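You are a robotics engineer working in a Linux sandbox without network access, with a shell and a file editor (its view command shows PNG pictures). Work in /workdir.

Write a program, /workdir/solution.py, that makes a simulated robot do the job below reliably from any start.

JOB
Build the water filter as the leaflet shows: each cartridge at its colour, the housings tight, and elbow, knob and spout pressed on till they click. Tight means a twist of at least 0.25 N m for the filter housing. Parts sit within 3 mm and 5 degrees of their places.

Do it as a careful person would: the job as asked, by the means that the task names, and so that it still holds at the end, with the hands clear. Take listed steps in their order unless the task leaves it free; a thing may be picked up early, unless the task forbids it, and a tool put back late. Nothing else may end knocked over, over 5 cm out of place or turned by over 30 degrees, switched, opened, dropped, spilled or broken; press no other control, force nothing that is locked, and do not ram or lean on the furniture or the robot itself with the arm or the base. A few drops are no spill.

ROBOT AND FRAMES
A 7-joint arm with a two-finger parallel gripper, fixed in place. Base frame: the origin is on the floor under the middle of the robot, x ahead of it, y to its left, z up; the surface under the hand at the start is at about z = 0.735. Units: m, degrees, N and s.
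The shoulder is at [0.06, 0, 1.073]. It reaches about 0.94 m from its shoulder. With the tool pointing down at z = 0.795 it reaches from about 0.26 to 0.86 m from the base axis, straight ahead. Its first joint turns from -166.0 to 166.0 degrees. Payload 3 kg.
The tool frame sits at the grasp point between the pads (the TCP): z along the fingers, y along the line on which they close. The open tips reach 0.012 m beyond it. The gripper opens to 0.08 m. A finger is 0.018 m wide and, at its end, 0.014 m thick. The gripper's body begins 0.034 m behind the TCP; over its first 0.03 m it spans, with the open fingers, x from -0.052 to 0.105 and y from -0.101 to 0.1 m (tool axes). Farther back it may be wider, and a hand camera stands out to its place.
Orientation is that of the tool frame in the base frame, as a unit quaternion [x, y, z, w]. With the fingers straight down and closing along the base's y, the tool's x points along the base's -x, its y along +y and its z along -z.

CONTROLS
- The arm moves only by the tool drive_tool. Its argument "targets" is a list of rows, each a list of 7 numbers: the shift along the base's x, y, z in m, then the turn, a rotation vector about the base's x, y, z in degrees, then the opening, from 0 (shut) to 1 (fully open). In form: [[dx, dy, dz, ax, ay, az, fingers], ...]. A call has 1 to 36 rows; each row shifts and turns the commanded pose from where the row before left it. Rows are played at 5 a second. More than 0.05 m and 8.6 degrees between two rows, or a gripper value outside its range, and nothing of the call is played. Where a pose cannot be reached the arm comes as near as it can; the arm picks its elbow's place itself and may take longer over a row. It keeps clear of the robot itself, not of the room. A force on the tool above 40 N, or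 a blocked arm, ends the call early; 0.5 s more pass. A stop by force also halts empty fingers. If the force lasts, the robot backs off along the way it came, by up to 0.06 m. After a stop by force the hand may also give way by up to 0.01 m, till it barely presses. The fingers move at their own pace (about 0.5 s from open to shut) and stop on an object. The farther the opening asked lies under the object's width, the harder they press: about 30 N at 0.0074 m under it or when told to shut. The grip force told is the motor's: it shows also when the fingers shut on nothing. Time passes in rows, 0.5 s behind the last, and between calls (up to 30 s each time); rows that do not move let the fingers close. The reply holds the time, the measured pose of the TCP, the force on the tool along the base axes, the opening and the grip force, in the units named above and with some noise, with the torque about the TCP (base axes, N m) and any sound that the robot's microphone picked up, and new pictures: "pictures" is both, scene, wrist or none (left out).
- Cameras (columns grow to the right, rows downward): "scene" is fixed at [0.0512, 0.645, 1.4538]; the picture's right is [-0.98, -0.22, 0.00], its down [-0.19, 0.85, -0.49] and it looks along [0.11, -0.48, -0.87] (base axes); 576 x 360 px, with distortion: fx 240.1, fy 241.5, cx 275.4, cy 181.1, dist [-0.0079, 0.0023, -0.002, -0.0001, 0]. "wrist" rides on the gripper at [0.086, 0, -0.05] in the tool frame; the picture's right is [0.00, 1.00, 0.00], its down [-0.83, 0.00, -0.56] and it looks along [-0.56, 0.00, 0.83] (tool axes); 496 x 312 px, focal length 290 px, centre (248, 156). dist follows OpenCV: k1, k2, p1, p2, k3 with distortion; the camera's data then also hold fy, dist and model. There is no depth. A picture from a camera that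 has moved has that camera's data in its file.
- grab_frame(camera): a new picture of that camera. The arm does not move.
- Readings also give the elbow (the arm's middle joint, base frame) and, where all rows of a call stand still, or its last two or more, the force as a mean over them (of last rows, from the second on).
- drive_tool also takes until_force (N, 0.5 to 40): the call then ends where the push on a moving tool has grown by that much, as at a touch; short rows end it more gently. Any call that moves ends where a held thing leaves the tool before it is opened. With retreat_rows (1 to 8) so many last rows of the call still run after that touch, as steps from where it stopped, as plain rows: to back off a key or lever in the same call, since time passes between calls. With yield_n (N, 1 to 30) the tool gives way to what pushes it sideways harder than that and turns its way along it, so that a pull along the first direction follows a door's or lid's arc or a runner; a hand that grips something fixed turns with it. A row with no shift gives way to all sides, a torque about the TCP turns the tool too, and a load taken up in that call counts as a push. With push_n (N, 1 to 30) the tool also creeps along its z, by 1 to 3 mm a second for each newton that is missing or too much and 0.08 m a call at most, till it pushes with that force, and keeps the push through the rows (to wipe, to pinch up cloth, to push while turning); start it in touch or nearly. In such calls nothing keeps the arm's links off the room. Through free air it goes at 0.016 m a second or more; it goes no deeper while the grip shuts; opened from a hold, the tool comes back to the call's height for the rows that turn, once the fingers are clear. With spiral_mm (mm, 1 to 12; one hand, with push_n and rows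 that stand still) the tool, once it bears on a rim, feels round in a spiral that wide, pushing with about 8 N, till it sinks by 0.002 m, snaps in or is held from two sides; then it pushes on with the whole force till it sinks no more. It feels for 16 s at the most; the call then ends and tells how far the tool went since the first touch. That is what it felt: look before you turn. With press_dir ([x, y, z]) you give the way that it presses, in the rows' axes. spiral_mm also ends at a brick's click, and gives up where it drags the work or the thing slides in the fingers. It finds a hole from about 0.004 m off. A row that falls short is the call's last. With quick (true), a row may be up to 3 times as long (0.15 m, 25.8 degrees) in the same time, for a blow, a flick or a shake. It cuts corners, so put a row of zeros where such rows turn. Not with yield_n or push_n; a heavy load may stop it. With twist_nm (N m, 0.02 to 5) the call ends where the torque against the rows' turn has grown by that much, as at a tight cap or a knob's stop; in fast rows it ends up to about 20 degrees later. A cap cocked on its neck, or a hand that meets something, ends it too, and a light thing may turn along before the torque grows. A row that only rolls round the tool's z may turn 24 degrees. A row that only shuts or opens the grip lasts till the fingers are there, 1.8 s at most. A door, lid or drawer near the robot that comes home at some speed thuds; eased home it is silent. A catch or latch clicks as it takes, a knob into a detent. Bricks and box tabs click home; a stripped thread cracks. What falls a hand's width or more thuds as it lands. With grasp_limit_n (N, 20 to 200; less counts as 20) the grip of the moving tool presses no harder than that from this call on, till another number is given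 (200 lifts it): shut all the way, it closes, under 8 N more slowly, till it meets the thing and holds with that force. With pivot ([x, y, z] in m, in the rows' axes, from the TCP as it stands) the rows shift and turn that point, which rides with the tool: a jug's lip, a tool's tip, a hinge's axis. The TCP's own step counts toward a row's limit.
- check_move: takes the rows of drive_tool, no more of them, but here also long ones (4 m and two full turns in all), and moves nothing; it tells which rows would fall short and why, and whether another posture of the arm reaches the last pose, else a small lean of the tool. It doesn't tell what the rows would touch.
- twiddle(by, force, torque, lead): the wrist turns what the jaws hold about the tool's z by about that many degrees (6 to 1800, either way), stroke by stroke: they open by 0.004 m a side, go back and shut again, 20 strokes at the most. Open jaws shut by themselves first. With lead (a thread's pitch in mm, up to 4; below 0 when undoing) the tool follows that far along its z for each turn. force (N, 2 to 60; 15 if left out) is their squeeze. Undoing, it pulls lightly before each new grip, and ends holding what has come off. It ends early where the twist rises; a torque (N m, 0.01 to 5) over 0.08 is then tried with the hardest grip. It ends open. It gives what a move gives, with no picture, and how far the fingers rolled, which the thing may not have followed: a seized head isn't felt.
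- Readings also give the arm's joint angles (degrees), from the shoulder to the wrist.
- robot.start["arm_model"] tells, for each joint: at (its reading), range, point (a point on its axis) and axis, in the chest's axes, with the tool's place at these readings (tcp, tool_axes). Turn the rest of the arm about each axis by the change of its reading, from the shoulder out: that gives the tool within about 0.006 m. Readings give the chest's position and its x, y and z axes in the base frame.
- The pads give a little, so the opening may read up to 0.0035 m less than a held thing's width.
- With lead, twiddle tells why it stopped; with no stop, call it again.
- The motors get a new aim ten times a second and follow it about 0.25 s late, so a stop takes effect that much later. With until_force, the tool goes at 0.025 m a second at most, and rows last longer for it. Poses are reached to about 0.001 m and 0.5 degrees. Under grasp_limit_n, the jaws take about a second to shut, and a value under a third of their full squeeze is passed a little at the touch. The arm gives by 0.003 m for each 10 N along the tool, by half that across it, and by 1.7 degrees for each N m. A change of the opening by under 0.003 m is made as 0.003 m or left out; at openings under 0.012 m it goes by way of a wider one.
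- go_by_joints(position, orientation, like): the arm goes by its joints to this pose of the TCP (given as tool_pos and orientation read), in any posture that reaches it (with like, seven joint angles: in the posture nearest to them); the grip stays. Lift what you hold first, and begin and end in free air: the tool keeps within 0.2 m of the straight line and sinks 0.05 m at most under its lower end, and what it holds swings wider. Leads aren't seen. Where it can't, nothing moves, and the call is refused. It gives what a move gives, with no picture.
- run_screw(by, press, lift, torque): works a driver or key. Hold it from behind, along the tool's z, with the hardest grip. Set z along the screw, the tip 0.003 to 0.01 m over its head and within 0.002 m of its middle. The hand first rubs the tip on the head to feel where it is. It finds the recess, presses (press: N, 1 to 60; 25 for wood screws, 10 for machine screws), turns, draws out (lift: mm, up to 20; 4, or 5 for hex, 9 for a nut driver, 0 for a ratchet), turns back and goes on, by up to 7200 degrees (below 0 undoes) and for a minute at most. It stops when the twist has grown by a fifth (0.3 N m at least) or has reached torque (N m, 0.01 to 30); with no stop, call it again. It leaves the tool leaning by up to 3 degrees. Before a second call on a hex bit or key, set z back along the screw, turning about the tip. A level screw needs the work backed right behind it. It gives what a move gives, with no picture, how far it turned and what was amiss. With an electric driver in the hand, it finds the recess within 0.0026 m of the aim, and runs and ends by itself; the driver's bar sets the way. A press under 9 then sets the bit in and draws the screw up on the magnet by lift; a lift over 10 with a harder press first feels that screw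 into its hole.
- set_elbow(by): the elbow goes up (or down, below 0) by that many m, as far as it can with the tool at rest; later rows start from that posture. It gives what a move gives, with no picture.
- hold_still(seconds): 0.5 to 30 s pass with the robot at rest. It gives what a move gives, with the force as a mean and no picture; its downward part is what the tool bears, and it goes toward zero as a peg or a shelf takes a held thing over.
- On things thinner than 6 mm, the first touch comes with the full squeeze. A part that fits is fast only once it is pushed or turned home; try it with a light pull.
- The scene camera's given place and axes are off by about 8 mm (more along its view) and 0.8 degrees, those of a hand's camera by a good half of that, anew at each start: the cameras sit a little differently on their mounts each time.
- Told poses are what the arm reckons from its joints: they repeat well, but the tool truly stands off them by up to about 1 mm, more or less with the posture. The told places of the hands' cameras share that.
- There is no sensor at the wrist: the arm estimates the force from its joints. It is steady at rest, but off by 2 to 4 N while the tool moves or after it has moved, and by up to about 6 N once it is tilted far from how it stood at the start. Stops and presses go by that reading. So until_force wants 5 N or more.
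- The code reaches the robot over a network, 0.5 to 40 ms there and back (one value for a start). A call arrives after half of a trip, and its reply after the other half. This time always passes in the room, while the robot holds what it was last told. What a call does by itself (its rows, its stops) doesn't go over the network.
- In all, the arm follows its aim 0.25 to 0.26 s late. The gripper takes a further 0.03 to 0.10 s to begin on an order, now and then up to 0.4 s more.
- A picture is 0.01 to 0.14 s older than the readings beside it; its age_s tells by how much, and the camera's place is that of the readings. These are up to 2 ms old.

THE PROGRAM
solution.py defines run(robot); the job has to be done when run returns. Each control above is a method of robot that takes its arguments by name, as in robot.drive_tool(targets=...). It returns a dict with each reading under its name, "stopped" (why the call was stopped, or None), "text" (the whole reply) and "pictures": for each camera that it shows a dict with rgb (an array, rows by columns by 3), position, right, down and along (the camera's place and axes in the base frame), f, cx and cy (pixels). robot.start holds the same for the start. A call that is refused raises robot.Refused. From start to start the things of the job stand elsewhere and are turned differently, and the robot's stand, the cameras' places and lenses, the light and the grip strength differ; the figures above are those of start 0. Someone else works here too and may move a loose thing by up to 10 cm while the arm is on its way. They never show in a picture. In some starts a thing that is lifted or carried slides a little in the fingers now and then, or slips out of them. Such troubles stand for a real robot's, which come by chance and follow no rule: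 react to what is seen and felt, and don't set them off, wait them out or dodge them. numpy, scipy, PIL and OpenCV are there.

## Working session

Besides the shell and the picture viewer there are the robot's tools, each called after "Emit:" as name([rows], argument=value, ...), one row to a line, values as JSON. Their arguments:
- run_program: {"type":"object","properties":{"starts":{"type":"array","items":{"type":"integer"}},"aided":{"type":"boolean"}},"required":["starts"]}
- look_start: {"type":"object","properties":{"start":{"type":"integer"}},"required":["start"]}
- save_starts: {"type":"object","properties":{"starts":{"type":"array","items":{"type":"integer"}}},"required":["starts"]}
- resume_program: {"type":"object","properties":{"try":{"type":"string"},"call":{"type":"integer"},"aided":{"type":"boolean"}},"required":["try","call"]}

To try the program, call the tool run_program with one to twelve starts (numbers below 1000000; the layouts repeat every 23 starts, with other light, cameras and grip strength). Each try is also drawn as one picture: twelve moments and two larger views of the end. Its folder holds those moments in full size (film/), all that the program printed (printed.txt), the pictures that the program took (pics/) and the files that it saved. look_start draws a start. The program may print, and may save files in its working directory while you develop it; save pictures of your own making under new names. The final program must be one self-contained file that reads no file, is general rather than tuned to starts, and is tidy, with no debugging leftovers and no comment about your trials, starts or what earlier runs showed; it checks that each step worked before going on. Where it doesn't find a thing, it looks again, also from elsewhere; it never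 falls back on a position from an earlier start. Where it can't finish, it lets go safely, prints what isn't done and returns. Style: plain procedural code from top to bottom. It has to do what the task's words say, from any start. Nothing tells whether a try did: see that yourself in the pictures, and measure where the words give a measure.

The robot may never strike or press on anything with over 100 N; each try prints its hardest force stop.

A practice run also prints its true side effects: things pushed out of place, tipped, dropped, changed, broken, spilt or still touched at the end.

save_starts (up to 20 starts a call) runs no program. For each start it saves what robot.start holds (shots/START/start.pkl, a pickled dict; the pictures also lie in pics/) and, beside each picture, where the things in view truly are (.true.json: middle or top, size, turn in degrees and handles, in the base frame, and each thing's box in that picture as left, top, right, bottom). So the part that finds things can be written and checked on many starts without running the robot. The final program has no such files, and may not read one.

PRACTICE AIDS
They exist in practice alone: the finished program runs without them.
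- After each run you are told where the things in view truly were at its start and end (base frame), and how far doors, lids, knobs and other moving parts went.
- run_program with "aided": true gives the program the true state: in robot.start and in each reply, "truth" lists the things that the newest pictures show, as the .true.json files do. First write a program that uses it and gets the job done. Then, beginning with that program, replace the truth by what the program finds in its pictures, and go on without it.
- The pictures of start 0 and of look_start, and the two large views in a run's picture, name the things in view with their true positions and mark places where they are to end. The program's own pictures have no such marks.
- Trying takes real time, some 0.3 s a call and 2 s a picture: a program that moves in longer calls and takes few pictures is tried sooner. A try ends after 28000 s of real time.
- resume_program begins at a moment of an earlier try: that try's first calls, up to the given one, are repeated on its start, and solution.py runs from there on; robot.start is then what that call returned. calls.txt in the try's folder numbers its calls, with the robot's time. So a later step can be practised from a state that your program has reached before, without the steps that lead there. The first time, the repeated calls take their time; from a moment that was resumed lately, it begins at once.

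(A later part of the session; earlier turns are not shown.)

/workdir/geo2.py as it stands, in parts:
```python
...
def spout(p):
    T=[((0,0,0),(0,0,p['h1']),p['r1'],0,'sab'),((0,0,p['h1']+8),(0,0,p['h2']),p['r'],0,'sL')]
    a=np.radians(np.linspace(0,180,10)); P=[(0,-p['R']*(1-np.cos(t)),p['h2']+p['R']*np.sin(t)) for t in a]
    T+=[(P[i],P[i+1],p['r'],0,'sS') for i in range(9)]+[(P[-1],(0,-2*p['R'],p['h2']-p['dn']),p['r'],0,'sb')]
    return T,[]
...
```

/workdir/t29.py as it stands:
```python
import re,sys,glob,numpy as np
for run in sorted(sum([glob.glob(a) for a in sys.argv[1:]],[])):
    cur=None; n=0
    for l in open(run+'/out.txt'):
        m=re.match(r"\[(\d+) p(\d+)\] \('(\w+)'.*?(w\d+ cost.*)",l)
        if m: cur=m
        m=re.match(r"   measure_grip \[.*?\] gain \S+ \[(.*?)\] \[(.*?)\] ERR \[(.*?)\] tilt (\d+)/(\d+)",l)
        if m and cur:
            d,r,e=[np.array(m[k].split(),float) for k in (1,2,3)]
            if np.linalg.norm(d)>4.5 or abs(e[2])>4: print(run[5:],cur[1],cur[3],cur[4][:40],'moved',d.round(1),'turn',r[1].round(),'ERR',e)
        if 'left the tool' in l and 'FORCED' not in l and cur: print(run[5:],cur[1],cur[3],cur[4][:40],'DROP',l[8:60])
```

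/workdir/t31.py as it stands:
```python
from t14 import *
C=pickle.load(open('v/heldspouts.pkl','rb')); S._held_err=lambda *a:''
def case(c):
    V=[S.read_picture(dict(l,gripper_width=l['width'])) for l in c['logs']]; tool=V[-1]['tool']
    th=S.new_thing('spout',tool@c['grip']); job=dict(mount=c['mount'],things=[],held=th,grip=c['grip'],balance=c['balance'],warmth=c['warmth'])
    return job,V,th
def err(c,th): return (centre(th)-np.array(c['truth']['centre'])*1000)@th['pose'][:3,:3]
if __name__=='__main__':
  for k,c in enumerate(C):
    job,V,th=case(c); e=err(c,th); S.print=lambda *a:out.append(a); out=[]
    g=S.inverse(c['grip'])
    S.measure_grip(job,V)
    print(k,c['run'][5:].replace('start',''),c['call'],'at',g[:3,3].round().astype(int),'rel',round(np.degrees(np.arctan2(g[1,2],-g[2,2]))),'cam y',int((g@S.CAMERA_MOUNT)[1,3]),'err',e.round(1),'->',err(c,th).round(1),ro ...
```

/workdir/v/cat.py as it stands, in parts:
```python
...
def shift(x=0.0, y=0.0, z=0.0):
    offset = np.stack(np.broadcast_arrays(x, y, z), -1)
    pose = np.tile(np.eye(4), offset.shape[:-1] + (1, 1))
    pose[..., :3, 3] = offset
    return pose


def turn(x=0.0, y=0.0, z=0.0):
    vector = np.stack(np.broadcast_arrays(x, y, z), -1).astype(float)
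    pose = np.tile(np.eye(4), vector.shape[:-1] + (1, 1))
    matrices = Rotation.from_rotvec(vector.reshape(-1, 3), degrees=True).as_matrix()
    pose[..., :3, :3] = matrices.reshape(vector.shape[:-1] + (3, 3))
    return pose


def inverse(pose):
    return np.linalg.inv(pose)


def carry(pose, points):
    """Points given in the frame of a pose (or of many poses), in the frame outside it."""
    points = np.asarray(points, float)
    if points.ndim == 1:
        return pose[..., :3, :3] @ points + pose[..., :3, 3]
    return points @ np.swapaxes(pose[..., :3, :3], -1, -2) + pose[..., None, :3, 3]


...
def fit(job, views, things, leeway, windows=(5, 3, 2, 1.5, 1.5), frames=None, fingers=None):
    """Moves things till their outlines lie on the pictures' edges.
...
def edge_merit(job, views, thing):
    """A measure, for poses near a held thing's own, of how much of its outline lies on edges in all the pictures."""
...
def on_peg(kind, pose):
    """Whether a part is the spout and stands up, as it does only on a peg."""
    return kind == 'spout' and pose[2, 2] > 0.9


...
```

```bash
cd /workdir && cat > t32.py <<'EOF'
from t31 import *
def measure(job,views,spout):
    tool=views[-1]['tool']; views=[dict(v,tool=tool) for v in views]; before=spout['pose']
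    hinge=before@S.shift(*S.carry(S.inverse(before),tool[:3,3]))
    rolls=np.arange(-12,12.1,.25)
    poses=hinge@S.turn(y=rolls)@S.inverse(hinge)@before
    k=np.argmax(S.edge_merit(job,views,spout)(poses)-0.003*np.abs(rolls)); th=dict(spout,pose=poses[k])
    tr=dict(th,shape=[dict(p,edges='sides') for p in th['shape']])
    S.fit(job,views,[tr],[0.3,0.1,8,0.1,0.6,0.3],(4,3,2,1.5,1.5),[hinge])
    sunk=S.carry(S.inverse(hinge),S.carry(tr['pose']@S.inverse(th['pose']),hinge[:3,3]))[2]
    if sunk<-5: th['pose']=S.shift(z=sunk)@th['pose']
    f=S.fit(job,views,[th],[0.2,0.4,0.6,0.4,0.6,0.2],(2.5,2,1.5),[hinge])[0]
    return th,f,rolls[k],sunk
E=[]
for k,c in enumerate(C):
    job,V,th=case(c); g=S.inverse(c['grip'])
    if not(S.on_peg('spout',th['pose']) and g[2,3]>150) or k in (46,): continue
    e=err(c,th); o,f,roll,sunk=measure(job,V,th)
    if np.abs(e).max()>2.2 or np.abs(err(c,o)).max()>2.2 or abs(sunk)>3 or abs(roll)>1:
      print(k,e.round(1),c['truth']['tilt'],'|',f"{err(c,o).round(1)} {f:.2f} roll {roll} sunk {sunk:.1f}")
    else: E.append([*e,*err(c,o),sunk,f])
print(np.mean(E,0),np.std(E,0),len(E))
EOF
timeout 570 python3 t32.py; python3 t29.py 'runs/041*' | cut -c1-200
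```

```text
0 [ 0.3  0.2 -3.1] 1 | [ 0.6  0.3 -2.8] 0.67 roll 0.0 sunk 1.2
1 [ 1.   4.  -3.9] 2 | [ 1.5  3.5 -4.1] 0.65 roll -0.5 sunk -0.7
2 [ 2.4  5.2 -2.9] 2 | [ 1.1  5.2 -2.7] 0.61 roll 1.0 sunk 2.2
3 [ 1.8  6.9 -5.3] 3 | [  0.4   5.8 -15.2] 0.57 roll 1.5 sunk -9.7
4 [-0.1 -0.1  0.4] 0 | [ 0.2  0.4 -8.9] 0.71 roll 0.0 sunk -9.1
6 [0.2 1.8 1.4] 0 | [0.6 2.2 0.9] 0.86 roll -0.25 sunk -2.6
8 [-0.1  0.4  0.4] 0 | [-0.3 -0.5 -6. ] 0.74 roll 0.25 sunk -6.4
9 [-0.8  0.5  0.6] 0 | [-0.9  1.7 -4.1] 0.77 roll 0.0 sunk -5.3
10 [ 0.7  0.4 -2. ] 0 | [ 1.2 -0.2 -2.4] 0.76 roll -0.5 sunk 0.1
11 [-0.2  0.2 -0.5] 0 | [ 0.   0.2 -8.3] 0.60 roll -0.5 sunk -7.5
12 [1.6 0.3 1. ] 0 | [ 1.8  0.8 -6.4] 0.69 roll -0.25 sunk -7.6
13 [ 0.9 -1.1  0.1] 0 | [ 0.8 -0.7 -0.1] 0.79 roll 0.0 sunk -3.0
15 [-0.1  1.8 -0.4] 0 | [-0.   3.  -5.6] 0.76 roll 0.0 sunk -5.0
18 [-0.6  1.3 11.3] 0 | [-0.1  1.1  0.5] 0.72 roll -0.25 sunk -10.5
19 [ 1.3 -2.7 -1.1] 1 | [ 1.2 -2.6 -6.5] 0.62 roll 0.0 sunk -5.2
20 [0.6 0.2 0.9] 0 | [ 0.6  0.5 -6.5] 0.73 roll 0.0 sunk -7.1
21 [-0.5 -0.3 -0.3] 1 | [-0.2  0.1 -0.5] 0.75 roll -0.25 sunk -4.3
22 [-0.4 -0.   0. ] 1 | [-0.2  0.6 -0.1] 0.73 roll -0.5 sunk -3.3
23 [ 0.4 -0.   0.6] 0 | [0.7 0.6 0.3] 0.64 roll -0.25 sunk -3.0
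26 [-1.7 -0.1  1.4] 1 | [-1.2  0.3  1.2] 0.75 roll -0.5 sunk -4.7
32 [0.7 0.  0.1] 0 | [ 0.3  0.1 -0.4] 0.73 roll 0.25 sunk -3.6
37 [-0.9 -0.9 -2.1] 1 | [-0.2  0.1 -2.2] 0.81 roll -0.75 sunk -4.5
44 [-0.3 -0.  -2.9] 1 | [  0.3   0.3 -12.8] 0.60 roll -0.5 sunk -10.4
45 [-3.5  6.   0.9] 5 | [  0.6   5.6 -13.3] 0.56 roll -3.25 sunk -14.2
47 [-1.5  1.1  0.9] 0 | [-0.8  2.4 -4.6] 0.67 roll -0.75 sunk -5.6
48 [ 0.6 -0.7  1.1] 0 | [ 0.7 -0.2 -5.5] 0.64 roll 0.0 sunk -6.5
50 [1.  0.8 0.4] 0 | [ 0.7  1.2 -6.2] 0.70 roll 0.25 sunk -6.2
51 [-0.2  2.2 13.2] 0 | [-0.2  1.9 -0.9] 0.79 roll 0.0 sunk -13.9
52 [-0.   0.1 13. ] 2 | [ 0.   0.7 -3.6] 0.65 roll -0.25 sunk -16.3
53 [ 0.2 -0.5 13.6] 2 | [ 0.1 -0.6 -4. ] 0.57 roll 0.0 sunk -17.4
54 [ 1.2  2.3 11.4] 1 | [-0.2  3.7 -3.8] 0.80 roll 0.75 sunk -15.3
57 [0.2 0.8 0.5] 0 | [-0.1  0.4 -0. ] 0.77 roll 0.25 sunk -4.6
58 [ 1.7  2.9 13. ] 1 | [ 2.1  3.3 -1.3] 0.72 roll -0.25 sunk -13.9
60 [ 1.1 -0.6 -0.9] 1 | [ 1.4  0.5 -1.1] 0.69 roll -0.25 sunk -4.2
62 [0.2 0.1 0.3] 1 | [0.3 0.4 0.3] 0.89 roll 0.0 sunk -3.7
63 [-0.3  0.5  0.5] 0 | [-0.1  0.8 -0.3] 0.81 roll 0.0 sunk -3.5
64 [ 1.5 -0.2 -0.2] 0 | [ 1.6  1.2 -6.9] 0.76 roll 0.25 sunk -6.7
65 [ 0.6 -0.5  0.1] 0 | [ 0.7  0.1 -5.5] 0.70 roll -0.25 sunk -5.5
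66 [0.4 0.2 1.6] 1 | [ 0.   1.7 -5.5] 0.75 roll 0.25 sunk -7.1
67 [-0.4  0.5  0.2] 0 | [-0.7  0.7 -0.1] 0.79 roll 0.25 sunk -4.8
68 [0.1 0.3 0.6] 0 | [ 0.2  0.9 -0.6] 0.73 roll 0.0 sunk -4.0
69 [-1.4 -0.4  0.6] 1 | [-0.4  0.6 -9.8] 0.65 roll -0.75 sunk -10.2
70 [ 0.6 -0.  -0.2] 0 | [-0.2  0.3 -0.4] 0.81 roll 0.5 sunk -4.0
71 [0.5 1.1 0.5] 0 | [ 0.9  2.2 -5.9] 0.85 roll -0.25 sunk -6.4
72 [0.7 0.1 0.9] 0 | [ 0.1  1.  -5.4] 0.77 roll 0.25 sunk -6.1
73 [-0.7  1.   0. ] 0 | [-0.3  1.1 -0.6] 0.75 roll -0.25 sunk -4.6
75 [-1.4 -0.1 -0.8] 1 | [-0.4  0.4 -1. ] 0.78 roll -0.75 sunk -4.5
77 [0.2 0.6 0.1] 0 | [ 0.6  0.8 -0.4] 0.72 roll -0.5 sunk -4.3
78 [-6.4  1.3 -1.7] 5 | [ 0.   1.3 -1.6] 0.88 roll -5.0 sunk -1.8
79 [-10.2   1.6 -10.4] 7 | [  4.7   1.9 -10. ] 0.46 roll -11.75 sunk -3.3
80 [ -9.9   1.3 -16.8] 7 | [  1.2   1.6 -15.6] 0.47 roll -8.0 sunk 11.1
81 [-10.    1.  -30.6] 7 | [  0.7   1.3 -29.9] 0.46 roll -8.5 sunk 1.5
83 [-0.4  0.4  0.1] 1 | [ 0.   0.6 -6. ] 0.66 roll -0.5 sunk -5.8
84 [ 0.3 -1.  -0.3] 0 | [ 0.3 -0.2 -6.7] 0.66 roll 0.0 sunk -6.8
85 [-1.8  0.7  0.5] 1 | [-0.5  1.8 -5. ] 0.84 roll -0.75 sunk -5.8
86 [-6.9  5.4 -1.5] 6 | [-0.3  5.4 -0.8] 0.77 roll -5.0 sunk 0.8
87 [-5.9  7.7 -1.5] 7 | [-0.4  7.3 -1.3] 0.71 roll -3.75 sunk 3.3
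88 [-5.9  7.2 -9.3] 7 | [  0.5   7.6 -16.6] 0.72 roll -4.75 sunk -7.6
89 [1.2 1.5 0.2] 0 | [ 1.2  2.3 -5.5] 0.82 roll -0.5 sunk -5.7
90 [1.1 2.4 1.3] 0 | [ 1.2  2.2 -5.2] 0.86 roll -0.5 sunk -6.4
91 [-1.3  2.5  1.3] 1 | [0.  2.  1.3] 0.68 roll -1.25 sunk -4.1
92 [-0.9  2.4  2.1] 1 | [ 0.2  1.2 -8. ] 0.78 roll -0.75 sunk -10.2
94 [-1.6  1.2  0.8] 1 | [-0.9  1.2 -0.2] 0.82 roll -0.75 sunk -4.5
95 [0.1 0.6 0.3] 0 | [ 0.4  1.1 -5.5] 0.76 roll -0.25 sunk -5.7
96 [0.2 0.9 0.9] 0 | [ 0.6  1.9 -8.1] 0.76 roll -0.25 sunk -9.0
97 [-0.3  0.8 -1. ] 0 | [-0.5  1.  -7.3] 0.66 roll 0.25 sunk -5.7
98 [-0.7 -0.1  0.7] 0 | [-0.1  0.7 -4.8] 0.79 roll -0.5 sunk -5.3
99 [-0.5  0.5  0.8] 0 | [-0.3 -0.1  0.7] 0.86 roll -0.25 sunk 3.2
[-0.07  0.49 -0.04  0.04  0.73 -0.28 -0.87  0.78] [0.63 0.87 0.7  0.61 0.8  0.62 1.63 0.03] 16
041_start112 53 seal w55 cost 0.9 tilt 10 h 8 yaw 0 direct moved [-5.1 -0.3  1.7] turn 2.0 ERR [ 0.6 -0.2  0.1]
041_start113 600 elbow w26 cost 1.6 tilt 50 h 24 yaw -180 direc DROP  608 drive_tool stopped: stopped in row 17: the held
041_start113 781 spout w10 cost 0.2 tilt -15 h 162 yaw 90 direc moved [ 0.  -0.   5.5] turn -0.0 ERR [-3.   6.  -7.2]
041_start113 781 spout w10 cost 0.2 tilt -15 h 162 yaw 90 direc moved [ 2.8 -0.3  5.7] turn 0.0 ERR [ -6.4   7.8 -16.4]
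041_start113 781 spout w10 cost 0.2 tilt -15 h 162 yaw 90 direc moved [ 4.  -0.3 13. ] turn 0.0 ERR [ -6.    7.6 -30.3]
041_start113 781 spout w10 cost 0.2 tilt -15 h 162 yaw 90 direc moved [ 2.3 -0.3  8.7] turn -0.0 ERR [ -1.5   9.7 -39.6]
041_start115 657 spout w10 cost 0.1 tilt -15 h 162 yaw 90 direc moved [2.1 0.2 7.4] turn 0.0 ERR [ 1.2  9.6 -9.2]
041_start115 657 spout w10 cost 0.1 tilt -15 h 162 yaw 90 direc moved [-0.2 -0.   0.1] turn -0.0 ERR [ 4.4  8.4 -9.4]
041_start115 813 spout w10 cost 17.5 tilt -25 h 160 yaw -90 sto moved [10.4  0.1 22.3] turn 0.0 ERR [ -1.7  -1.9 -22.5]
041_start117 54 seal w55 cost 1.0 tilt 20 h 8 yaw 0 direct moved [ 0.1 -0.1 -2.7] turn -4.0 ERR [-0.1  0.4  4.2]
041_start117 515 elbow w26 cost 3.9 tilt 15 h 24 yaw -190 stop  DROP  523 drive_tool stopped: stopped in row 4: the held 
041_start118 370 housing w52 cost 0.1 tilt 15 h 103 yaw 0 direct moved [-0.9 -0.1 -0.4] turn -0.0 ERR [ 11.7 -11.7  18.5]
041_start118 370 housing w52 cost 0.1 tilt 15 h 103 yaw 0 direct moved [-0.8  0.4 -0.3] turn -0.0 ERR [ 12.5 -11.4  17.8]
041_start118 611 housing w52 cost 0.1 tilt 15 h 103 yaw 0 direct DROP  619 drive_tool stopped: stopped in row 7: the held 
041_start119 149 seal w55 cost 1.0 tilt 15 h 8 yaw 0 direct DROP  154 drive_tool stopped: stopped in row 1: the held 
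041_start119 201 mineral w33 cost 0.1 tilt -10 h 79 yaw 0 direct DROP  209 drive_tool stopped: stopped in row 10: the held
041_start119 460 housing w52 cost 9.1 tilt 90 h 75 yaw 0 stop [56 DROP  465 drive_tool stopped: stopped in row 1: the held 
041_start120 101 seal w55 cost 0.9 tilt 10 h 8 yaw 0 direct DROP  106 drive_tool stopped: stopped in row 1: the held 
041_start120 551 elbow w31 cost 14.2 tilt 160 h 16 yaw -205 sto DROP  556 drive_tool stopped: stopped in row 1: the held 
041_start121 53 seal w55 cost 1.0 tilt 20 h 8 yaw 0 direct moved [-9.9 -0.5  4.2] turn -6.0 ERR [ 0.7 -1.5 -4.6]
041_start121 53 seal w55 cost 1.0 tilt 20 h 8 yaw 0 direct moved [-0.6 -0.1 -0.3] turn -1.0 ERR [ 0.7 -1.5 -4.3]
041_start123 54 seal w55 cost 0.9 tilt 10 h 8 yaw 0 direct moved [-3.3 -0.1  6.2] turn 3.0 ERR [ 1.7  2.  -4.2]
041_start123 194 seal w55 cost 1.0 tilt 20 h 8 yaw 0 direct DROP  199 drive_tool stopped: stopped in row 1: the held 
041_start123 194 seal w55 cost 1.0 tilt 20 h 8 yaw 0 direct moved [-4.4 -0.2  4.4] turn 7.0 ERR [ 1.7  0.9 -4.5]
041_start123 194 seal w55 cost 1.0 tilt 20 h 8 yaw 0 direct moved [ 0.3  0.2 -0.5] turn -0.0 ERR [ 2.4  1.  -4.2]
041_start123 513 housing w52 cost 0.2 tilt 10 h 103 yaw 0 direct DROP  521 drive_tool stopped: stopped in row 7: the held 
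```

```bash
cd /workdir; ls; wc -l src/*.py; cat src/80_handling.py
```

```text
__pycache__
a.txt
b.txt
ba.py
build.sh
crops.py
dbg2.py
dbg3.py
dbg4.py
dbg5.py
dbg_plan.py
e1.py
e2.py
ed.py
exp_common.py
final_v1.py
geo.py
geo1.py
geo2.py
he.npy
lay.py
lib0.py
lint.py
mkset.py
mkset2.py
mont.py
off.py
ortho.py
pics
rj.py
rl.py
runs
seals.py
see.py
seelog.py
shots
showtruth.py
solution.py
src
src_bak1
src_bak10
src_bak2
src_bak3
src_bak4
src_bak5
src_bak6
src_bak7
src_bak8
src_bak9
start0
t1.py
t10.py
t11.py
t12.py
t13.py
t14.py
t15.py
t16.py
t17.py
t18.py
t19.py
t2.py
t20.py
t21.py
t22.py
t23.py
t24.py
t25.py
t26.py
t27.py
t28.py
t29.py
t3.py
t30.py
t31.py
t32.py
t33.py
t34.py
t35.py
t3b.py
t4.py
t5.py
t6.py
t7.py
t8.py
t9.py
t_cal.py
t_cmd.py
t_find.py
t_grip.py
t_held.py
t_plan.py
t_shape.py
t_stub.py
v
    79 src/10_frames.py
   104 src/20_parts.py
   120 src/30_arm.py
   169 src/40_motion.py
   202 src/50_pictures.py
   311 src/60_finding.py
   204 src/65_looking.py
   285 src/70_planning.py
   195 src/80_handling.py
   253 src/85_fitting.py
   108 src/90_run.py
    94 src/dev.py
    45 src/exp_seal.py
    31 src/exp_survey.py
  2200 total

# ---------------------------------------------------------------------------- handling parts

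TOUCH = 7.0
PEEK = 10.0


def opening_for(job, part, tool, width):
    """The widest opening around a part that the things next to it leave room for."""
    solids, plays = in_the_way(job, part), (22, 16, 11, 7)
    rooms = [clearance(tool[None], solids, finger_points(width + play))[0] for play in plays]
    return width + next(play for play, room in zip(plays, rooms) if room >= min(rooms[-1] - 0.5, 7))


def standoff(job, part, tool):
    """How far the tool has to be raised for the fingers to pass well over a part."""
    return max(heights_of(part)[1] - carry(tool, finger_points(job['opening']))[:, 2].min(), 0) + 18


def still_there(job, part):
    """Checks in a new picture, if the part is in view, that it hasn't been moved since it was last found."""
    view, others, seen = take_picture(job), dict(job, things=things_but(job, part)), dict(part)
    if len(visible_outline(part, obstacles(job, part), view, camera_of(job, view))[0]) < 20:
        print('   still_there: not in view')  # DEBUG
        return True
    edges = fit(others, [view], [seen], [0.7, 0.7, 0.01, 0.01, 0.01, 0.01], (7, 5, 3, 2))[0]
    print('   still_there', round(edges, 2), round(rate(others, [view], seen), 2), middle_of(seen) - middle_of(part))  # DEBUG
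    plain = edges > (0.4 if part['kind'] == 'spout' else 0.55) and rate(others, [view], seen) > 0.08
    confirmed = any(np.linalg.norm(middle_of(part) - place) < 4 for place in part['doubts'])
    part['doubts'] = [middle_of(part)]
    return confirmed or plain and np.linalg.norm(middle_of(seen) - middle_of(part)) < 3.5


def let_go(job):
    """Opens the fingers and draws the hand up from the part; from under the spout's bend it first backs out."""
    part, dropped = job['held'], lost_hold(job)
    job['held'] = None
    if dropped:
        print('!! dropped', part['kind'], SPY.n)  # DEBUG
        print('Slipped out of the fingers:', part['kind'])
        place = middle_of(part)
        part['pose'] = shift(*place[:2], ground_height(job, place[None])[0])
    set_opening(job, opening_for(job, part, job['aim'], job['width']))
    if not dropped and on_peg(part['kind'], part['pose']) and angle_between(job['aim'][:3, 2], -UP) > 42:
        move_straight(job, job['aim'] @ shift(z=-45), pace=8)
    move_straight(job, raised(job['aim'], standoff(job, part, job['aim'])), pace=12)


def threaded(job):
    """Whether the hand grips across a seal that has stayed round, as it does round a post."""
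    return job['held']['kind'] == 'seal' and job['reply']['gripper_width'] > 0.045


def take_hold(job, plan):
    """Grips a part as planned; tells whether it is then between the fingers."""
    part, tool, width = plan['part'], plan['tool'], plan['width']
    set_opening(job, opening_for(job, part, tool, width))
    above = raised(tool, standoff(job, part, tool))
    if travel(job, above) and not still_there(job, part):
        return False
    part['misses'].append(tool)
    if separation(tool_pose(job), above) > 5:
        print('!! pick_up: not reached', part['kind'], SPY.n)  # DEBUG
        return False
    move_straight(job, tool, pace=4, until_force=TOUCH)
    short = carry(inverse(tool_pose(job)), tool[:3, 3])
    if np.linalg.norm(short) > 3.2:
        print('!! pick_up: touched early', part['kind'], SPY.n, short, job['reply']['contact_force'])  # DEBUG
        move_straight(job, above, pace=12)
        return False
    set_opening(job, width + 1)
    reached = shut(job)
    print('   gripped', round(reached, 1), job['reply']['gripper_force'])  # DEBUG
    job.update(held=part, grip=shift(short[0], 0, short[2]) @ inverse(tool) @ plan['pose'],
               width=width, gripped=max(reached, WALL))
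    yielding = plan['rough'] or part['kind'] == 'seal' and width > WALL and reached < 29
    if not (width / 5 if yielding else max(width - 5, width / 2)) < reached < width + 4:
        print('!! pick_up: bad grip', part['kind'], SPY.n, reached)  # DEBUG
        let_go(job)
    return bool(job['held'])


def pick_up(job, plan):
    """Grips a part as planned and lifts it; tells whether it is then held."""
    if not take_hold(job, plan):
        return False
    lift = (plan['pose'][:3, 2] if on_peg(plan['part']['kind'], plan['pose']) else UP) * (8 if threaded(job) else 32)
    if move_straight(job, shift(*lift) @ job['aim'], 8, until_force=9) or lost_hold(job):
        print('!! pick_up: not lifted', plan['part']['kind'], SPY.n, job['reply']['stopped'])  # DEBUG
        if not lost_hold(job):
            move_straight(job, plan['tool'], pace=4, until_force=TOUCH)
        let_go(job)
        return False
    plan['part'].update(misses=[], fast=False)
    return True


def swivel_spout(job, seat):
    """Turns the spout on its stand, if its nozzle is where the hand has to go to reach a seat."""
    spout = first_of(job, 'spout')
    for _ in range(3):
        crowding = nozzle_room(spout['pose'], seat) < HAND_ROOM and locate(job, spout)
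        plan = plan_swivel(job, spout, seat) if crowding and on_peg('spout', spout['pose']) else None
        if plan is None:
            break
        print('   swivel', SPY.n, nozzle_room(spout['pose'], seat).round(), _err(spout))  # DEBUG
        if take_hold(job, plan):
            drive(job, steps_along(plan['path'], 4), until_force=9)
            print('   swivelled', job['reply']['stopped'], job['reply']['contact_force'])  # DEBUG
            let_go(job)
            locate(job, spout)
            print('   swivel done', SPY.n, nozzle_room(spout['pose'], seat).round(), _err(spout))  # DEBUG
    spout['misses'] = []


def push_free(job, part):
    """Pushes a part that can't be gripped where it is to a place with more room; tells whether there is such a push."""
    push = plan_push(job, part)
    if push is None:
        return False
    start, end = push
    print('!! push', part['kind'], SPY.n, start[:3, 3], end[:3, 3])  # DEBUG
    part['misses'].append(start)
    set_opening(job, 0)
    if travel(job, raised(start, standoff(job, part, start))):
        if not move_straight(job, start, pace=4, until_force=TOUCH):
            move_straight(job, end, pace=4, until_force=TOUCH)
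            part['pose'] = shift(*(job['aim'] - start)[:3, 3]) @ part['pose']
        rise(job, 60)
    set_opening(job, 80)
    return True


def sinkage(job, views, spout):
    """How far a spout that is held by its bend has slid down; seen edge on, it shows this only by looking thinner."""
    trial = dict(spout)
    fit(job, views, [trial], [0.3, 0.15, 8, 0.2, 0.2, 0.2], (4, 3, 2, 1.5, 1.5), [views[-1]['tool']])
    sunk = (spout['pose'] - trial['pose'])[2, 3]
    return sunk if sunk > 5 else 0.0


def measure_grip(job, views):
    """Takes from pictures how the held part really sits between the fingers; it may have slid or swung."""
    part, tool = job['held'], views[-1]['tool']
    views, supple = [dict(view, tool=tool) for view in views], part['kind'] == 'seal'
    part['pose'] = before = tool @ job['grip']
    edges = edge_merit(job, views, part)

    def merit(poses):
        colours = likeness(job, views, [view['free'] for view in views], part, poses, 2)
        sunk = np.maximum(before[2, 3] - poses[:, 2, 3], 0)
        change = np.minimum((0.004 if supple else 0.012) * separation(shift(z=sunk) @ poses, before), 0.25)
        return edges(poses) + 0.5 * colours - 0.003 * sunk - change
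    sink, swing = grid(np.arange(0, 25, 1.5), np.arange(-60, 61, 3))
    poses = shift(z=-sink) @ tool @ turn(y=swing) @ job['grip']
    slid = dict(part, pose=poses[np.argmax(merit(poses))])
    polish(slid, merit, [2.5, 0.2, 2.5, 2 * supple, 5 if supple else 2, 0], tool, 300)
    gain = np.diff(merit(np.array([before, slid['pose']])))[0]
    if on_peg(part['kind'], before) and tool[2, 2] < -0.8:
        part['pose'] = shift(z=-sinkage(job, views, part)) @ before
    leeway = [1.5, 0.3, 1.5, 2, 4, 0.1] if supple else [0.4, 0.15, 0.6, 0.2, 0.4, 0.2]
    found = [fit(job, views, [option], leeway, (2.5, 2, 1.5), [tool])[0] for option in (part, slid)]
    if gain > (0.3 if part['kind'] in SNAPPING else 0.06) and found[1] > found[0]:
        part['pose'] = slid['pose']
    print('   measure_grip', np.round(found, 2), 'gain', round(gain, 2), *step_between(inverse(tool) @ before, inverse(tool) @ part['pose']), _held_err(job, views))  # DEBUG
    job['grip'] = inverse(tool) @ part['pose']


def tool_for(job, pose, height=0.0):
    """The tool pose that holds the part at a height over a pose."""
    return shift(z=height) @ pose @ inverse(job['grip'])


def lower(job, goal, height, force=TOUCH, pace=2.0):
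    """Lowers the held part towards a height over a pose till it touches; tells the height that it got to."""
    move_straight(job, tool_for(job, goal, height), pace=pace, until_force=force)
    print('   lower', round(job['held']['pose'][2, 3] - goal[2, 3], 1), job['held']['pose'][:2, 3] - goal[:2, 3], job['reply']['contact_force'], (job['reply']['stopped'] or '')[:150])  # DEBUG
    return job['held']['pose'][2, 3] - goal[2, 3]


def sink_and_look(job, goal, height):
    """Lowers the held part to a height over a pose; gives two pictures of it, before different backgrounds."""
    views, touched = [], False
    for level in (height + PEEK, height):
        if not touched and job['held']['pose'][2, 3] - goal[2, 3] > level + 2:
            touched = lower(job, goal, level, pace=5) > level + 3
        views.append(take_picture(job))
    return views


def reachable(job, tool):
    """Whether the hand, as it grips now, can take up a pose."""
    points = np.vstack([BODY_POINTS, finger_points(job['width'])])
    return strain(tool) < 1.1 and clearance(tool[None], obstacles(job), points)[0] > -1
```

```bash
cd /workdir; cat src/85_fitting.py src/90_run.py
```

```text
# ---------------------------------------------------------------------------- fitting parts to the base

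SEAT_HEIGHTS = {'seal': SLAB, 'housing': 40.0, 'elbow': SLAB, 'knob': SLAB, 'spout': SLAB,
                **dict.fromkeys(CARTRIDGES, BOSS_TOP)}
# Heights of a part's foot over its seat: where it is checked on the way down, where it has entered, where it is let go.
WAYS_DOWN = {'seal': ((23,), 13.5, 12), 'housing': ((124, 22), 16, 7.5), 'elbow': ((23,), 9.5, 0),
             'knob': ((20,), 7, 0), 'spout': ((34,), 10, 0), **dict.fromkeys(CARTRIDGES, ((34,), 11, 0))}
SNAPPING = ('elbow', 'knob', 'spout')
FEELERS = [(0, 0), (1.4, 0), (-1.4, 0), (0, 1.4), (0, -1.4), (2.8, 0), (-2.8, 0), (1.5, 1.8), (-1.5, -1.8), (1.5, -1.8),
           (-1.5, 1.8), (4.2, 0), (-4.2, 0)]
THREAD_PITCH, THREAD_ANGLE, TIGHT = 3.0, 1080.0, 0.4


def base_seen(job, views):
    """The base's pose as pictures show it; None if they don't show it about where it was thought to be."""
    seen, others = dict(job['base']), dict(job, things=things_but(job, job['base']))
    edges = fit(others, views, [seen], [1, 1, 0.2, 0.01, 0.01, 0.3], (5, 3, 2, 1.5))[0]
    print('   base_seen', round(edges, 2), *step_between(job['base']['pose'], seen['pose']))  # DEBUG
    return seen['pose'] if edges > 0.35 and separation(seen['pose'], job['base']['pose']) < 4 else None


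def base_in_place(job, views):
    """Checks, past the held part, that the base hasn't been moved; finds it again if it has."""
    if base_seen(job, [past_held(job, view) for view in views]) is None:
        print('!! base not seen', job['held']['kind'], SPY.n)  # DEBUG
        locate(job, job['base'])
        return False
    return True


def centre_on_stub(job, view, goal):
    """A pose on the base, shifted to where a close picture shows the stub that it is meant for."""
    pieces = [dict(piece, edges='sides foot top') for piece in SHAPES['base'][1:]
              if np.linalg.norm((job['base']['pose'] @ piece['pose'] - goal)[:2, 3]) < 10]
    stub = dict(job['base'], shape=pieces[:1])
    edges = fit(dict(job, things=[]), [view], [stub], [1, 1, 0.01, 0.01, 0.01, 0.01], (5, 3, 2, 1.5))[0]
    print('   stub', round(edges, 2), step_between(job['base']['pose'], stub['pose'])[0])  # DEBUG
    return stub['pose'] @ inverse(job['base']['pose']) @ goal if edges > 0.45 else goal


def line_up(job, seat, wary):
    """Brings the held part to just over its seat, checking the grip and the base; gives the pose to aim at, or None."""
    part, kind = job['held'], job['held']['kind']
    heights, _, release = WAYS_DOWN[kind]
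    goals = alike_poses(kind, job['base']['pose'] @ seat)[:len(SPINS)]
    costs = efforts(tool_for(job, goals, release), job['width'], obstacles(job), heights[0] - release)
    goal = goals[np.argmin(costs + threaded(job) * separation(goals, part['pose']) / 60)]
    if threaded(job):
        move_straight(job, tool_for(job, goal, heights[0]), pace=3)
    elif not reachable(job, tool_for(job, goal, release)) or not travel(job, tool_for(job, goal, heights[0] + PEEK)):
        print('!! line_up: not got there', kind, SPY.n)  # DEBUG
        return None
    for height in heights:
        views = sink_and_look(job, goal, height)
        if lost_hold(job):
            return None
        measure_grip(job, views)
        if wary and height == heights[0] and not base_in_place(job, views):
            return None
        if kind in SNAPPING:
            goal = centre_on_stub(job, past_held(job, views[-1]), goal)
        if not reachable(job, tool_for(job, goal, release)):
            print('!! line_up: not reachable after measuring', kind, SPY.n)  # DEBUG
            return None
        if part['pose'][2, 3] - goal[2, 3] < height - 4:
            rise(job, height - (part['pose'] - goal)[2, 3])
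        move_straight(job, tool_for(job, goal, height), pace=5)
    return goal


def over_rim(job, goal):
    """Lowers a seal a little way over its boss, and looks that it has stayed level, as it does if it clears the rim."""
    stopped_at = lower(job, goal, 13.5)
    measure_grip(job, [take_picture(job)])
    return stopped_at < 15.5 and angle_between(job['held']['pose'][:3, 2], goal[:3, 2]) < 4


def feel_in(job, goal):
    """Lowers the held part onto its stub, feeling round if it lands on the rim; gives the pose it took, or None."""
    part, kind = job['held'], job['held']['kind']
    heights, entered, release = WAYS_DOWN[kind]
    across, stubby = turn(z=heading(job['aim'][:3, 1]) - 90), kind in ('knob', 'elbow')
    for number, offset in enumerate(FEELERS[::5 if stubby else 1]):
        trial = shift(*carry(across, (*offset, 0))) @ goal
        if number:
            rise(job, max(heights[-1] - 2 - (part['pose'] - goal)[2, 3], 4))
            move_straight(job, tool_for(job, trial, heights[-1] - 2))
        if kind != 'seal' or over_rim(job, trial):
            if lower(job, trial, release - 25) >= entered and stubby and not lost_hold(job):
                pause(job, 3, push_n=9, spiral_mm=4, press_dir=[0, 0, -1])
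                job['aim'], trial = tool_pose(job), shift(*(part['pose'] - trial)[:2, 3]) @ trial
                print('!! spiral', kind, SPY.n, (part['pose'] - goal)[:3, 3])  # DEBUG
            if (part['pose'] - goal)[2, 3] < entered and not lost_hold(job):
                return trial
        if lost_hold(job):
            break
    return None


def put_down(job, goal):
    """Sets the held part down at a free place and lets go of it; tells whether that worked."""
    kind = job['held']['kind']
    height = 20 if kind == 'seal' else 35
    if not travel(job, tool_for(job, goal, height + PEEK)):
        return False
    views = sink_and_look(job, goal, height)
    if (kind != 'seal' or job['width'] == WALL) and not lost_hold(job):
        measure_grip(job, views)
    if lost_hold(job) or goal[2, 3] > BOARD + SLAB and not base_in_place(job, views):
        return False
    if not reachable(job, tool_for(job, goal)):
        return False
    touched = move_straight(job, tool_for(job, goal, height), pace=4, until_force=TOUCH)
    if on_peg(kind, goal):
        landed = not touched and feel_in(job, goal) is not None
    else:
        if not touched and lower(job, goal, 8, pace=5) < 10:
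            lower(job, goal, -30)
        landed = bool(job['reply']['stopped']) and not lost_hold(job)
    if landed:
        let_go(job)
    return landed


def put_aside(job):
    """Frees the hand: sets the held part down at a free place, or else right below where it is."""
    part = job['held']
    for stops in [] if threaded(job) else stops_for(job, part):
        goals = stops.reshape(-1, 4, 4)
        costs = efforts(goals @ inverse(job['grip']), job['width'], obstacles(job), 35)
        if lost_hold(job) or np.isfinite(costs.min()) and put_down(job, goals[np.argmin(costs)]):
            break
    if job['held'] and not lost_hold(job):
        move_straight(job, shift(z=TABLE - heights_of(part)[0] - 5) @ job['aim'], pace=3, until_force=TOUCH)
    if job['held']:
        let_go(job)


def press_home(job, goal):
    """Presses the held part down till it clicks."""
    for force in (22, 30, 36):
        if 'snap' not in job['sounds'] and not lost_hold(job):
            lower(job, goal, -16, force, pace=1.0)
    job['held']['fast'] = 'snap' in job['sounds']
    return job['held']['fast']


def insert(job, seat):
    """Puts the held part on its seat, and presses it on if it has to click; tells whether that worked."""
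    for attempt in range(3):
        job['sounds'] = ''
        goal = line_up(job, seat, attempt == 0)
        goal = goal if goal is None else feel_in(job, goal)
        if goal is not None and (job['held']['kind'] not in SNAPPING or press_home(job, goal)):
            return True
        print('!! insert failed', job['held']['kind'], SPY.n)  # DEBUG
        if lost_hold(job) or rise(job, 4 if threaded(job) else 25, until_force=15):
            break
    return False


def plan_stroke(job, housing, axis):
    """The grip and the angles, from first to last, of the longest stroke with which a housing can be turned."""
    angles, tilts = np.arange(0, -720, -5), np.arange(-24, 25, 4)
    grips = shift(z=103) @ turn(y=tilts) @ DOWN
    costs = efforts((axis @ turn(z=angles[:72]))[:, None] @ grips, 56, obstacles(job, housing), 10)
    strokes = []
    for grip, tilt, column in zip(grips, tilts, np.tile(costs, (2, 1)).T):
        for first in range(72):
            count = min(np.argmax(np.r_[column[first:], np.inf] > 2.6), 29)
            rolls = posture(axis @ turn(z=angles[first:first + max(count, 1)]) @ grip)['roll']
            if count > 4 and np.abs(np.diff(rolls)).max() < 30:
                strokes.append((5 * count - 2 * abs(tilt) - 20 * column[first:first + count].mean(), grip,
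                                angles[first], angles[first + count - 1]))
    return max(strokes, key=lambda stroke: stroke[0])[1:] if strokes else None


def screw(job, angle, pace):
    """Turns the hand clockwise down the thread till the twist rises; tells how far it turned."""
    before, count = job['aim'], int(np.ceil(angle / pace))
    drive(job, [(-UP * angle / count * THREAD_PITCH / 360, -UP * angle / count)] * count, twist_nm=TIGHT)
    return -step_between(before, job['aim'])[1][2]


def screw_tight(job, housing, seat):
    """Screws a housing down stroke by stroke, till two grips in a row meet the twist; tells whether it got tight."""
    axis = job['base']['pose'] @ seat
    stroke = plan_stroke(job, housing, axis)
    if stroke is None:
        return False
    grip, first, last = stroke
    print('   stroke', first, last, grip[:3, 2])  # DEBUG
    start, turned, stops = axis @ turn(z=first) @ grip, 0.0, 0
    set_opening(job, 64)
    if not travel(job, shift(z=55) @ start):
        return False
    blocked = move_straight(job, shift(z=THREAD_ANGLE * THREAD_PITCH / 360) @ start, pace=5, until_force=TOUCH)
    while not blocked and stops < 2 and turned < THREAD_ANGLE + 720 and abs(shut(job) - 52) < 4:
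        quick = 0 if stops else np.clip(THREAD_ANGLE - 25 - turned, 0, first - last)
        done = screw(job, quick, 7) if quick else 0
        if not (quick and job['reply']['stopped']) and quick < first - last:
            done += screw(job, first - last - quick, 1.5 if turned < THREAD_ANGLE + 60 else 2.5)
        turned += done
        met = 'torque' in (job['reply']['stopped'] or '')
        stops = met * (1 + stops * (done < 15))
        print('   turned', round(turned), job['reply']['torque'], job['reply']['contact_force'], (job['reply']['stopped'] or '')[:60])  # DEBUG
        set_opening(job, 64)
        trust_readings(job, 0.2)
        if stops < 2:
            blocked = move_straight(job, shift(z=max(THREAD_ANGLE - turned, 0) * THREAD_PITCH / 360) @ start)
    set_opening(job, 64)
    rise(job, 50)
    housing['fast'] = stops == 2
    return housing['fast']


def sits_on(part, place, highest=3.0):
    """Whether a part stands at a place, square and turned the right way, and no higher over it than highest."""
    pose = min(alike_poses(part['kind'], part['pose']), key=lambda pose: np.abs(pose - place).sum())
    x, y, z = carry(inverse(place), pose[:3, 3])
    askew = [angle_between(pose[:3, axis], place[:3, axis]) for axis in ((0, 2) if part['kind'] in KEYED else (2,))]
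    return np.hypot(x, y) < 2.8 and -6 < z < highest and max(askew) < 4.5


def inspect(job, part, seat):
    """Looks whether a part sits well on its seat, and leaves it with the pose in which it is seen."""
    kind, base = part['kind'], job['base']
    part['pose'] = base['pose'] @ seat
    target = carry(part['pose'], UP * min(LENGTHS[kind] / 2, 60))
    views = observe(job, part, 300 if LENGTHS[kind] > 50 else 220, 2, target)
    seen = base_seen(job, views)
    seen = base['pose'] if seen is None else seen
    base['pose'] = shift(*0.4 * (seen - base['pose'])[:2, 3]) @ base['pose']
    place, starts = seen @ seat, list(shift(z=[0, 6, 12]))
    if kind == 'seal':
        starts += list(shift(z=11) @ SPINS[::6] @ turn(y=20))
    options, others = [dict(part, pose=place @ start) for start in starts], dict(job, things=things_but(job, part))
    scores = np.array([fit(others, views, [option], [0.7, 0.7, 3, 1.5, 1.5, 4], (6, 4, 3, 2, 1.5), [place])[0]
                       for option in options])
    best = np.argmax(scores - 0.04 * (np.arange(len(scores)) > 0))
    part['pose'] = options[best]['pose']
    print('   inspect', scores, round(rate(job, views, part), 2), *step_between(place, part['pose']))  # DEBUG
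    return scores[best] > 0.5 and rate(job, views, part) > (0.25 if kind == 'seal' else 0.03) and sits_on(part, place)


def join_base(job, part, seat):
    """From now on a fitted part counts as a piece of the base."""
    firm = part['kind'] in ('housing', 'knob', 'elbow')
    pieces = [dict(piece, pose=seat @ piece['pose'], edges=piece['edges'] * firm) for piece in part['shape']]
    job['base']['shape'] = job['base']['shape'] + pieces
    job['things'] = things_but(job, part)


# ---------------------------------------------------------------------------- the job

STEPS = ([('seal', x, 0) for x in BOSSES], [(kind, x, 0) for kind, x in zip(CARTRIDGES, BOSSES)],
         [('housing', x, 0) for x in BOSSES], [('elbow', -157, 0)], [('knob', 157, -27)], [('spout', 157, 24)])


def seat_of(task):
    kind, x, y = task
    return shift(x, y, SEAT_HEIGHTS[kind])


def plan_task(job, task, part):
    heights, _, release = WAYS_DOWN[task[0]]
    return plan_move(job, part, job['base']['pose'] @ seat_of(task) @ shift(z=release), heights[0] - release)


def task_for(job, tasks, part):
    """The first of the tasks for a part's kind, unless the part already stands over the seat of another."""
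    place = carry(inverse(job['base']['pose']), middle_of(part))[:2]
    return min((task for task in tasks if task[0] == part['kind']), key=lambda task: np.hypot(*(place - task[1:])) > 19)


def easiest(job, tasks):
    """Of the loose parts for some tasks, the one that is easiest to fit now."""
    def trouble(part):
        task = task_for(job, tasks, part)
        plan, way = plan_task(job, task, part), carry(job['base']['pose'], (*task[1:], 0)) - middle_of(part)
        return (plan['cost'] if plan else 100) + np.linalg.norm(way) / 100 + 50 * part['failures']
    return min((thing for thing in job['things'] if any(thing['kind'] == task[0] for task in tasks)), key=trouble)


def bring(job, plan, seat):
    """Carries out a plan, which leaves the hand empty; tells whether it went as planned."""
    done = pick_up(job, plan) and (insert(job, seat) if plan['direct'] else put_down(job, plan['goal']))
    if job['held']:
        (let_go if done else put_aside)(job)
    return done


def install(job, tasks, part):
    """Finds a part, takes it to a seat by way of any stops that it needs, and checks it there; gives the task done."""
    kind, smooth, fetched = part['kind'], True, False
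    if kind != 'spout':
        swivel_spout(job, job['base']['pose'] @ seat_of(task_for(job, tasks, part)))
    for _ in range(8):
        if not smooth:
            locate(job, job['base'])
        if not locate(job, part):
            break
        task = task_for(job, tasks, part)
        seat = seat_of(task)
        if sits_on(part, job['base']['pose'] @ seat) and (part['fast'] or kind not in (*SNAPPING, 'housing')):
            return task
        if kind != 'housing' or not sits_on(part, job['base']['pose'] @ seat, 12):
            plan = plan_task(job, task, part)
            if not fetched and (plan is None or len(part['misses']) % 3 == 2):
                plan = plan_fetch(job, part) or plan
            show_plan(job, task, part, plan)  # DEBUG
            if plan is None and not push_free(job, part):
                break
            smooth = plan is not None and bring(job, plan, seat)
            fetched = smooth and plan['rough']
            if not smooth or not plan['direct']:
                continue
        firm = kind != 'housing' or screw_tight(job, part, seat)
        smooth = inspect(job, part, seat) and firm
        if smooth:
            return task
        print('!! not well', kind, SPY.n, firm)  # DEBUG
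    return None


def build(job):
    """Does the steps in their order, and strikes each task off when it is done."""
    if not survey(job):
        return
    for tasks in job['steps']:
        failures = 0
        while tasks and failures < 4:
            part = easiest(job, tasks)
            task = install(job, tasks, part)
            if task:
                join_base(job, part, seat_of(task))
                tasks.remove(task)
            else:
                part['failures'] += 1
                failures += 1
        if tasks:
            return


def run(robot):
    job = {'robot': robot, 'reply': robot.start, 'opening': 80.0, 'held': None, 'sounds': '', 'mount': CAMERA_MOUNT,
           'things': [], 'steps': [list(step) for step in STEPS]}
    job['aim'] = home = tool_pose(job)
    try:
        build(job)
    except (robot.Refused, ValueError) as trouble:
        print('CRASH', _tb.format_exc())  # DEBUG
        print('Stopped early:', trouble)
        if job['held']:
            put_aside(job)
    set_opening(job, 80)
    if not travel(job, home):
        rise(job, 120, until_force=15)
    left = [task[0] for tasks in job['steps'] for task in tasks]
    print('Not done: ' + ', '.join(left) if left else 'The water filter is built.')
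```

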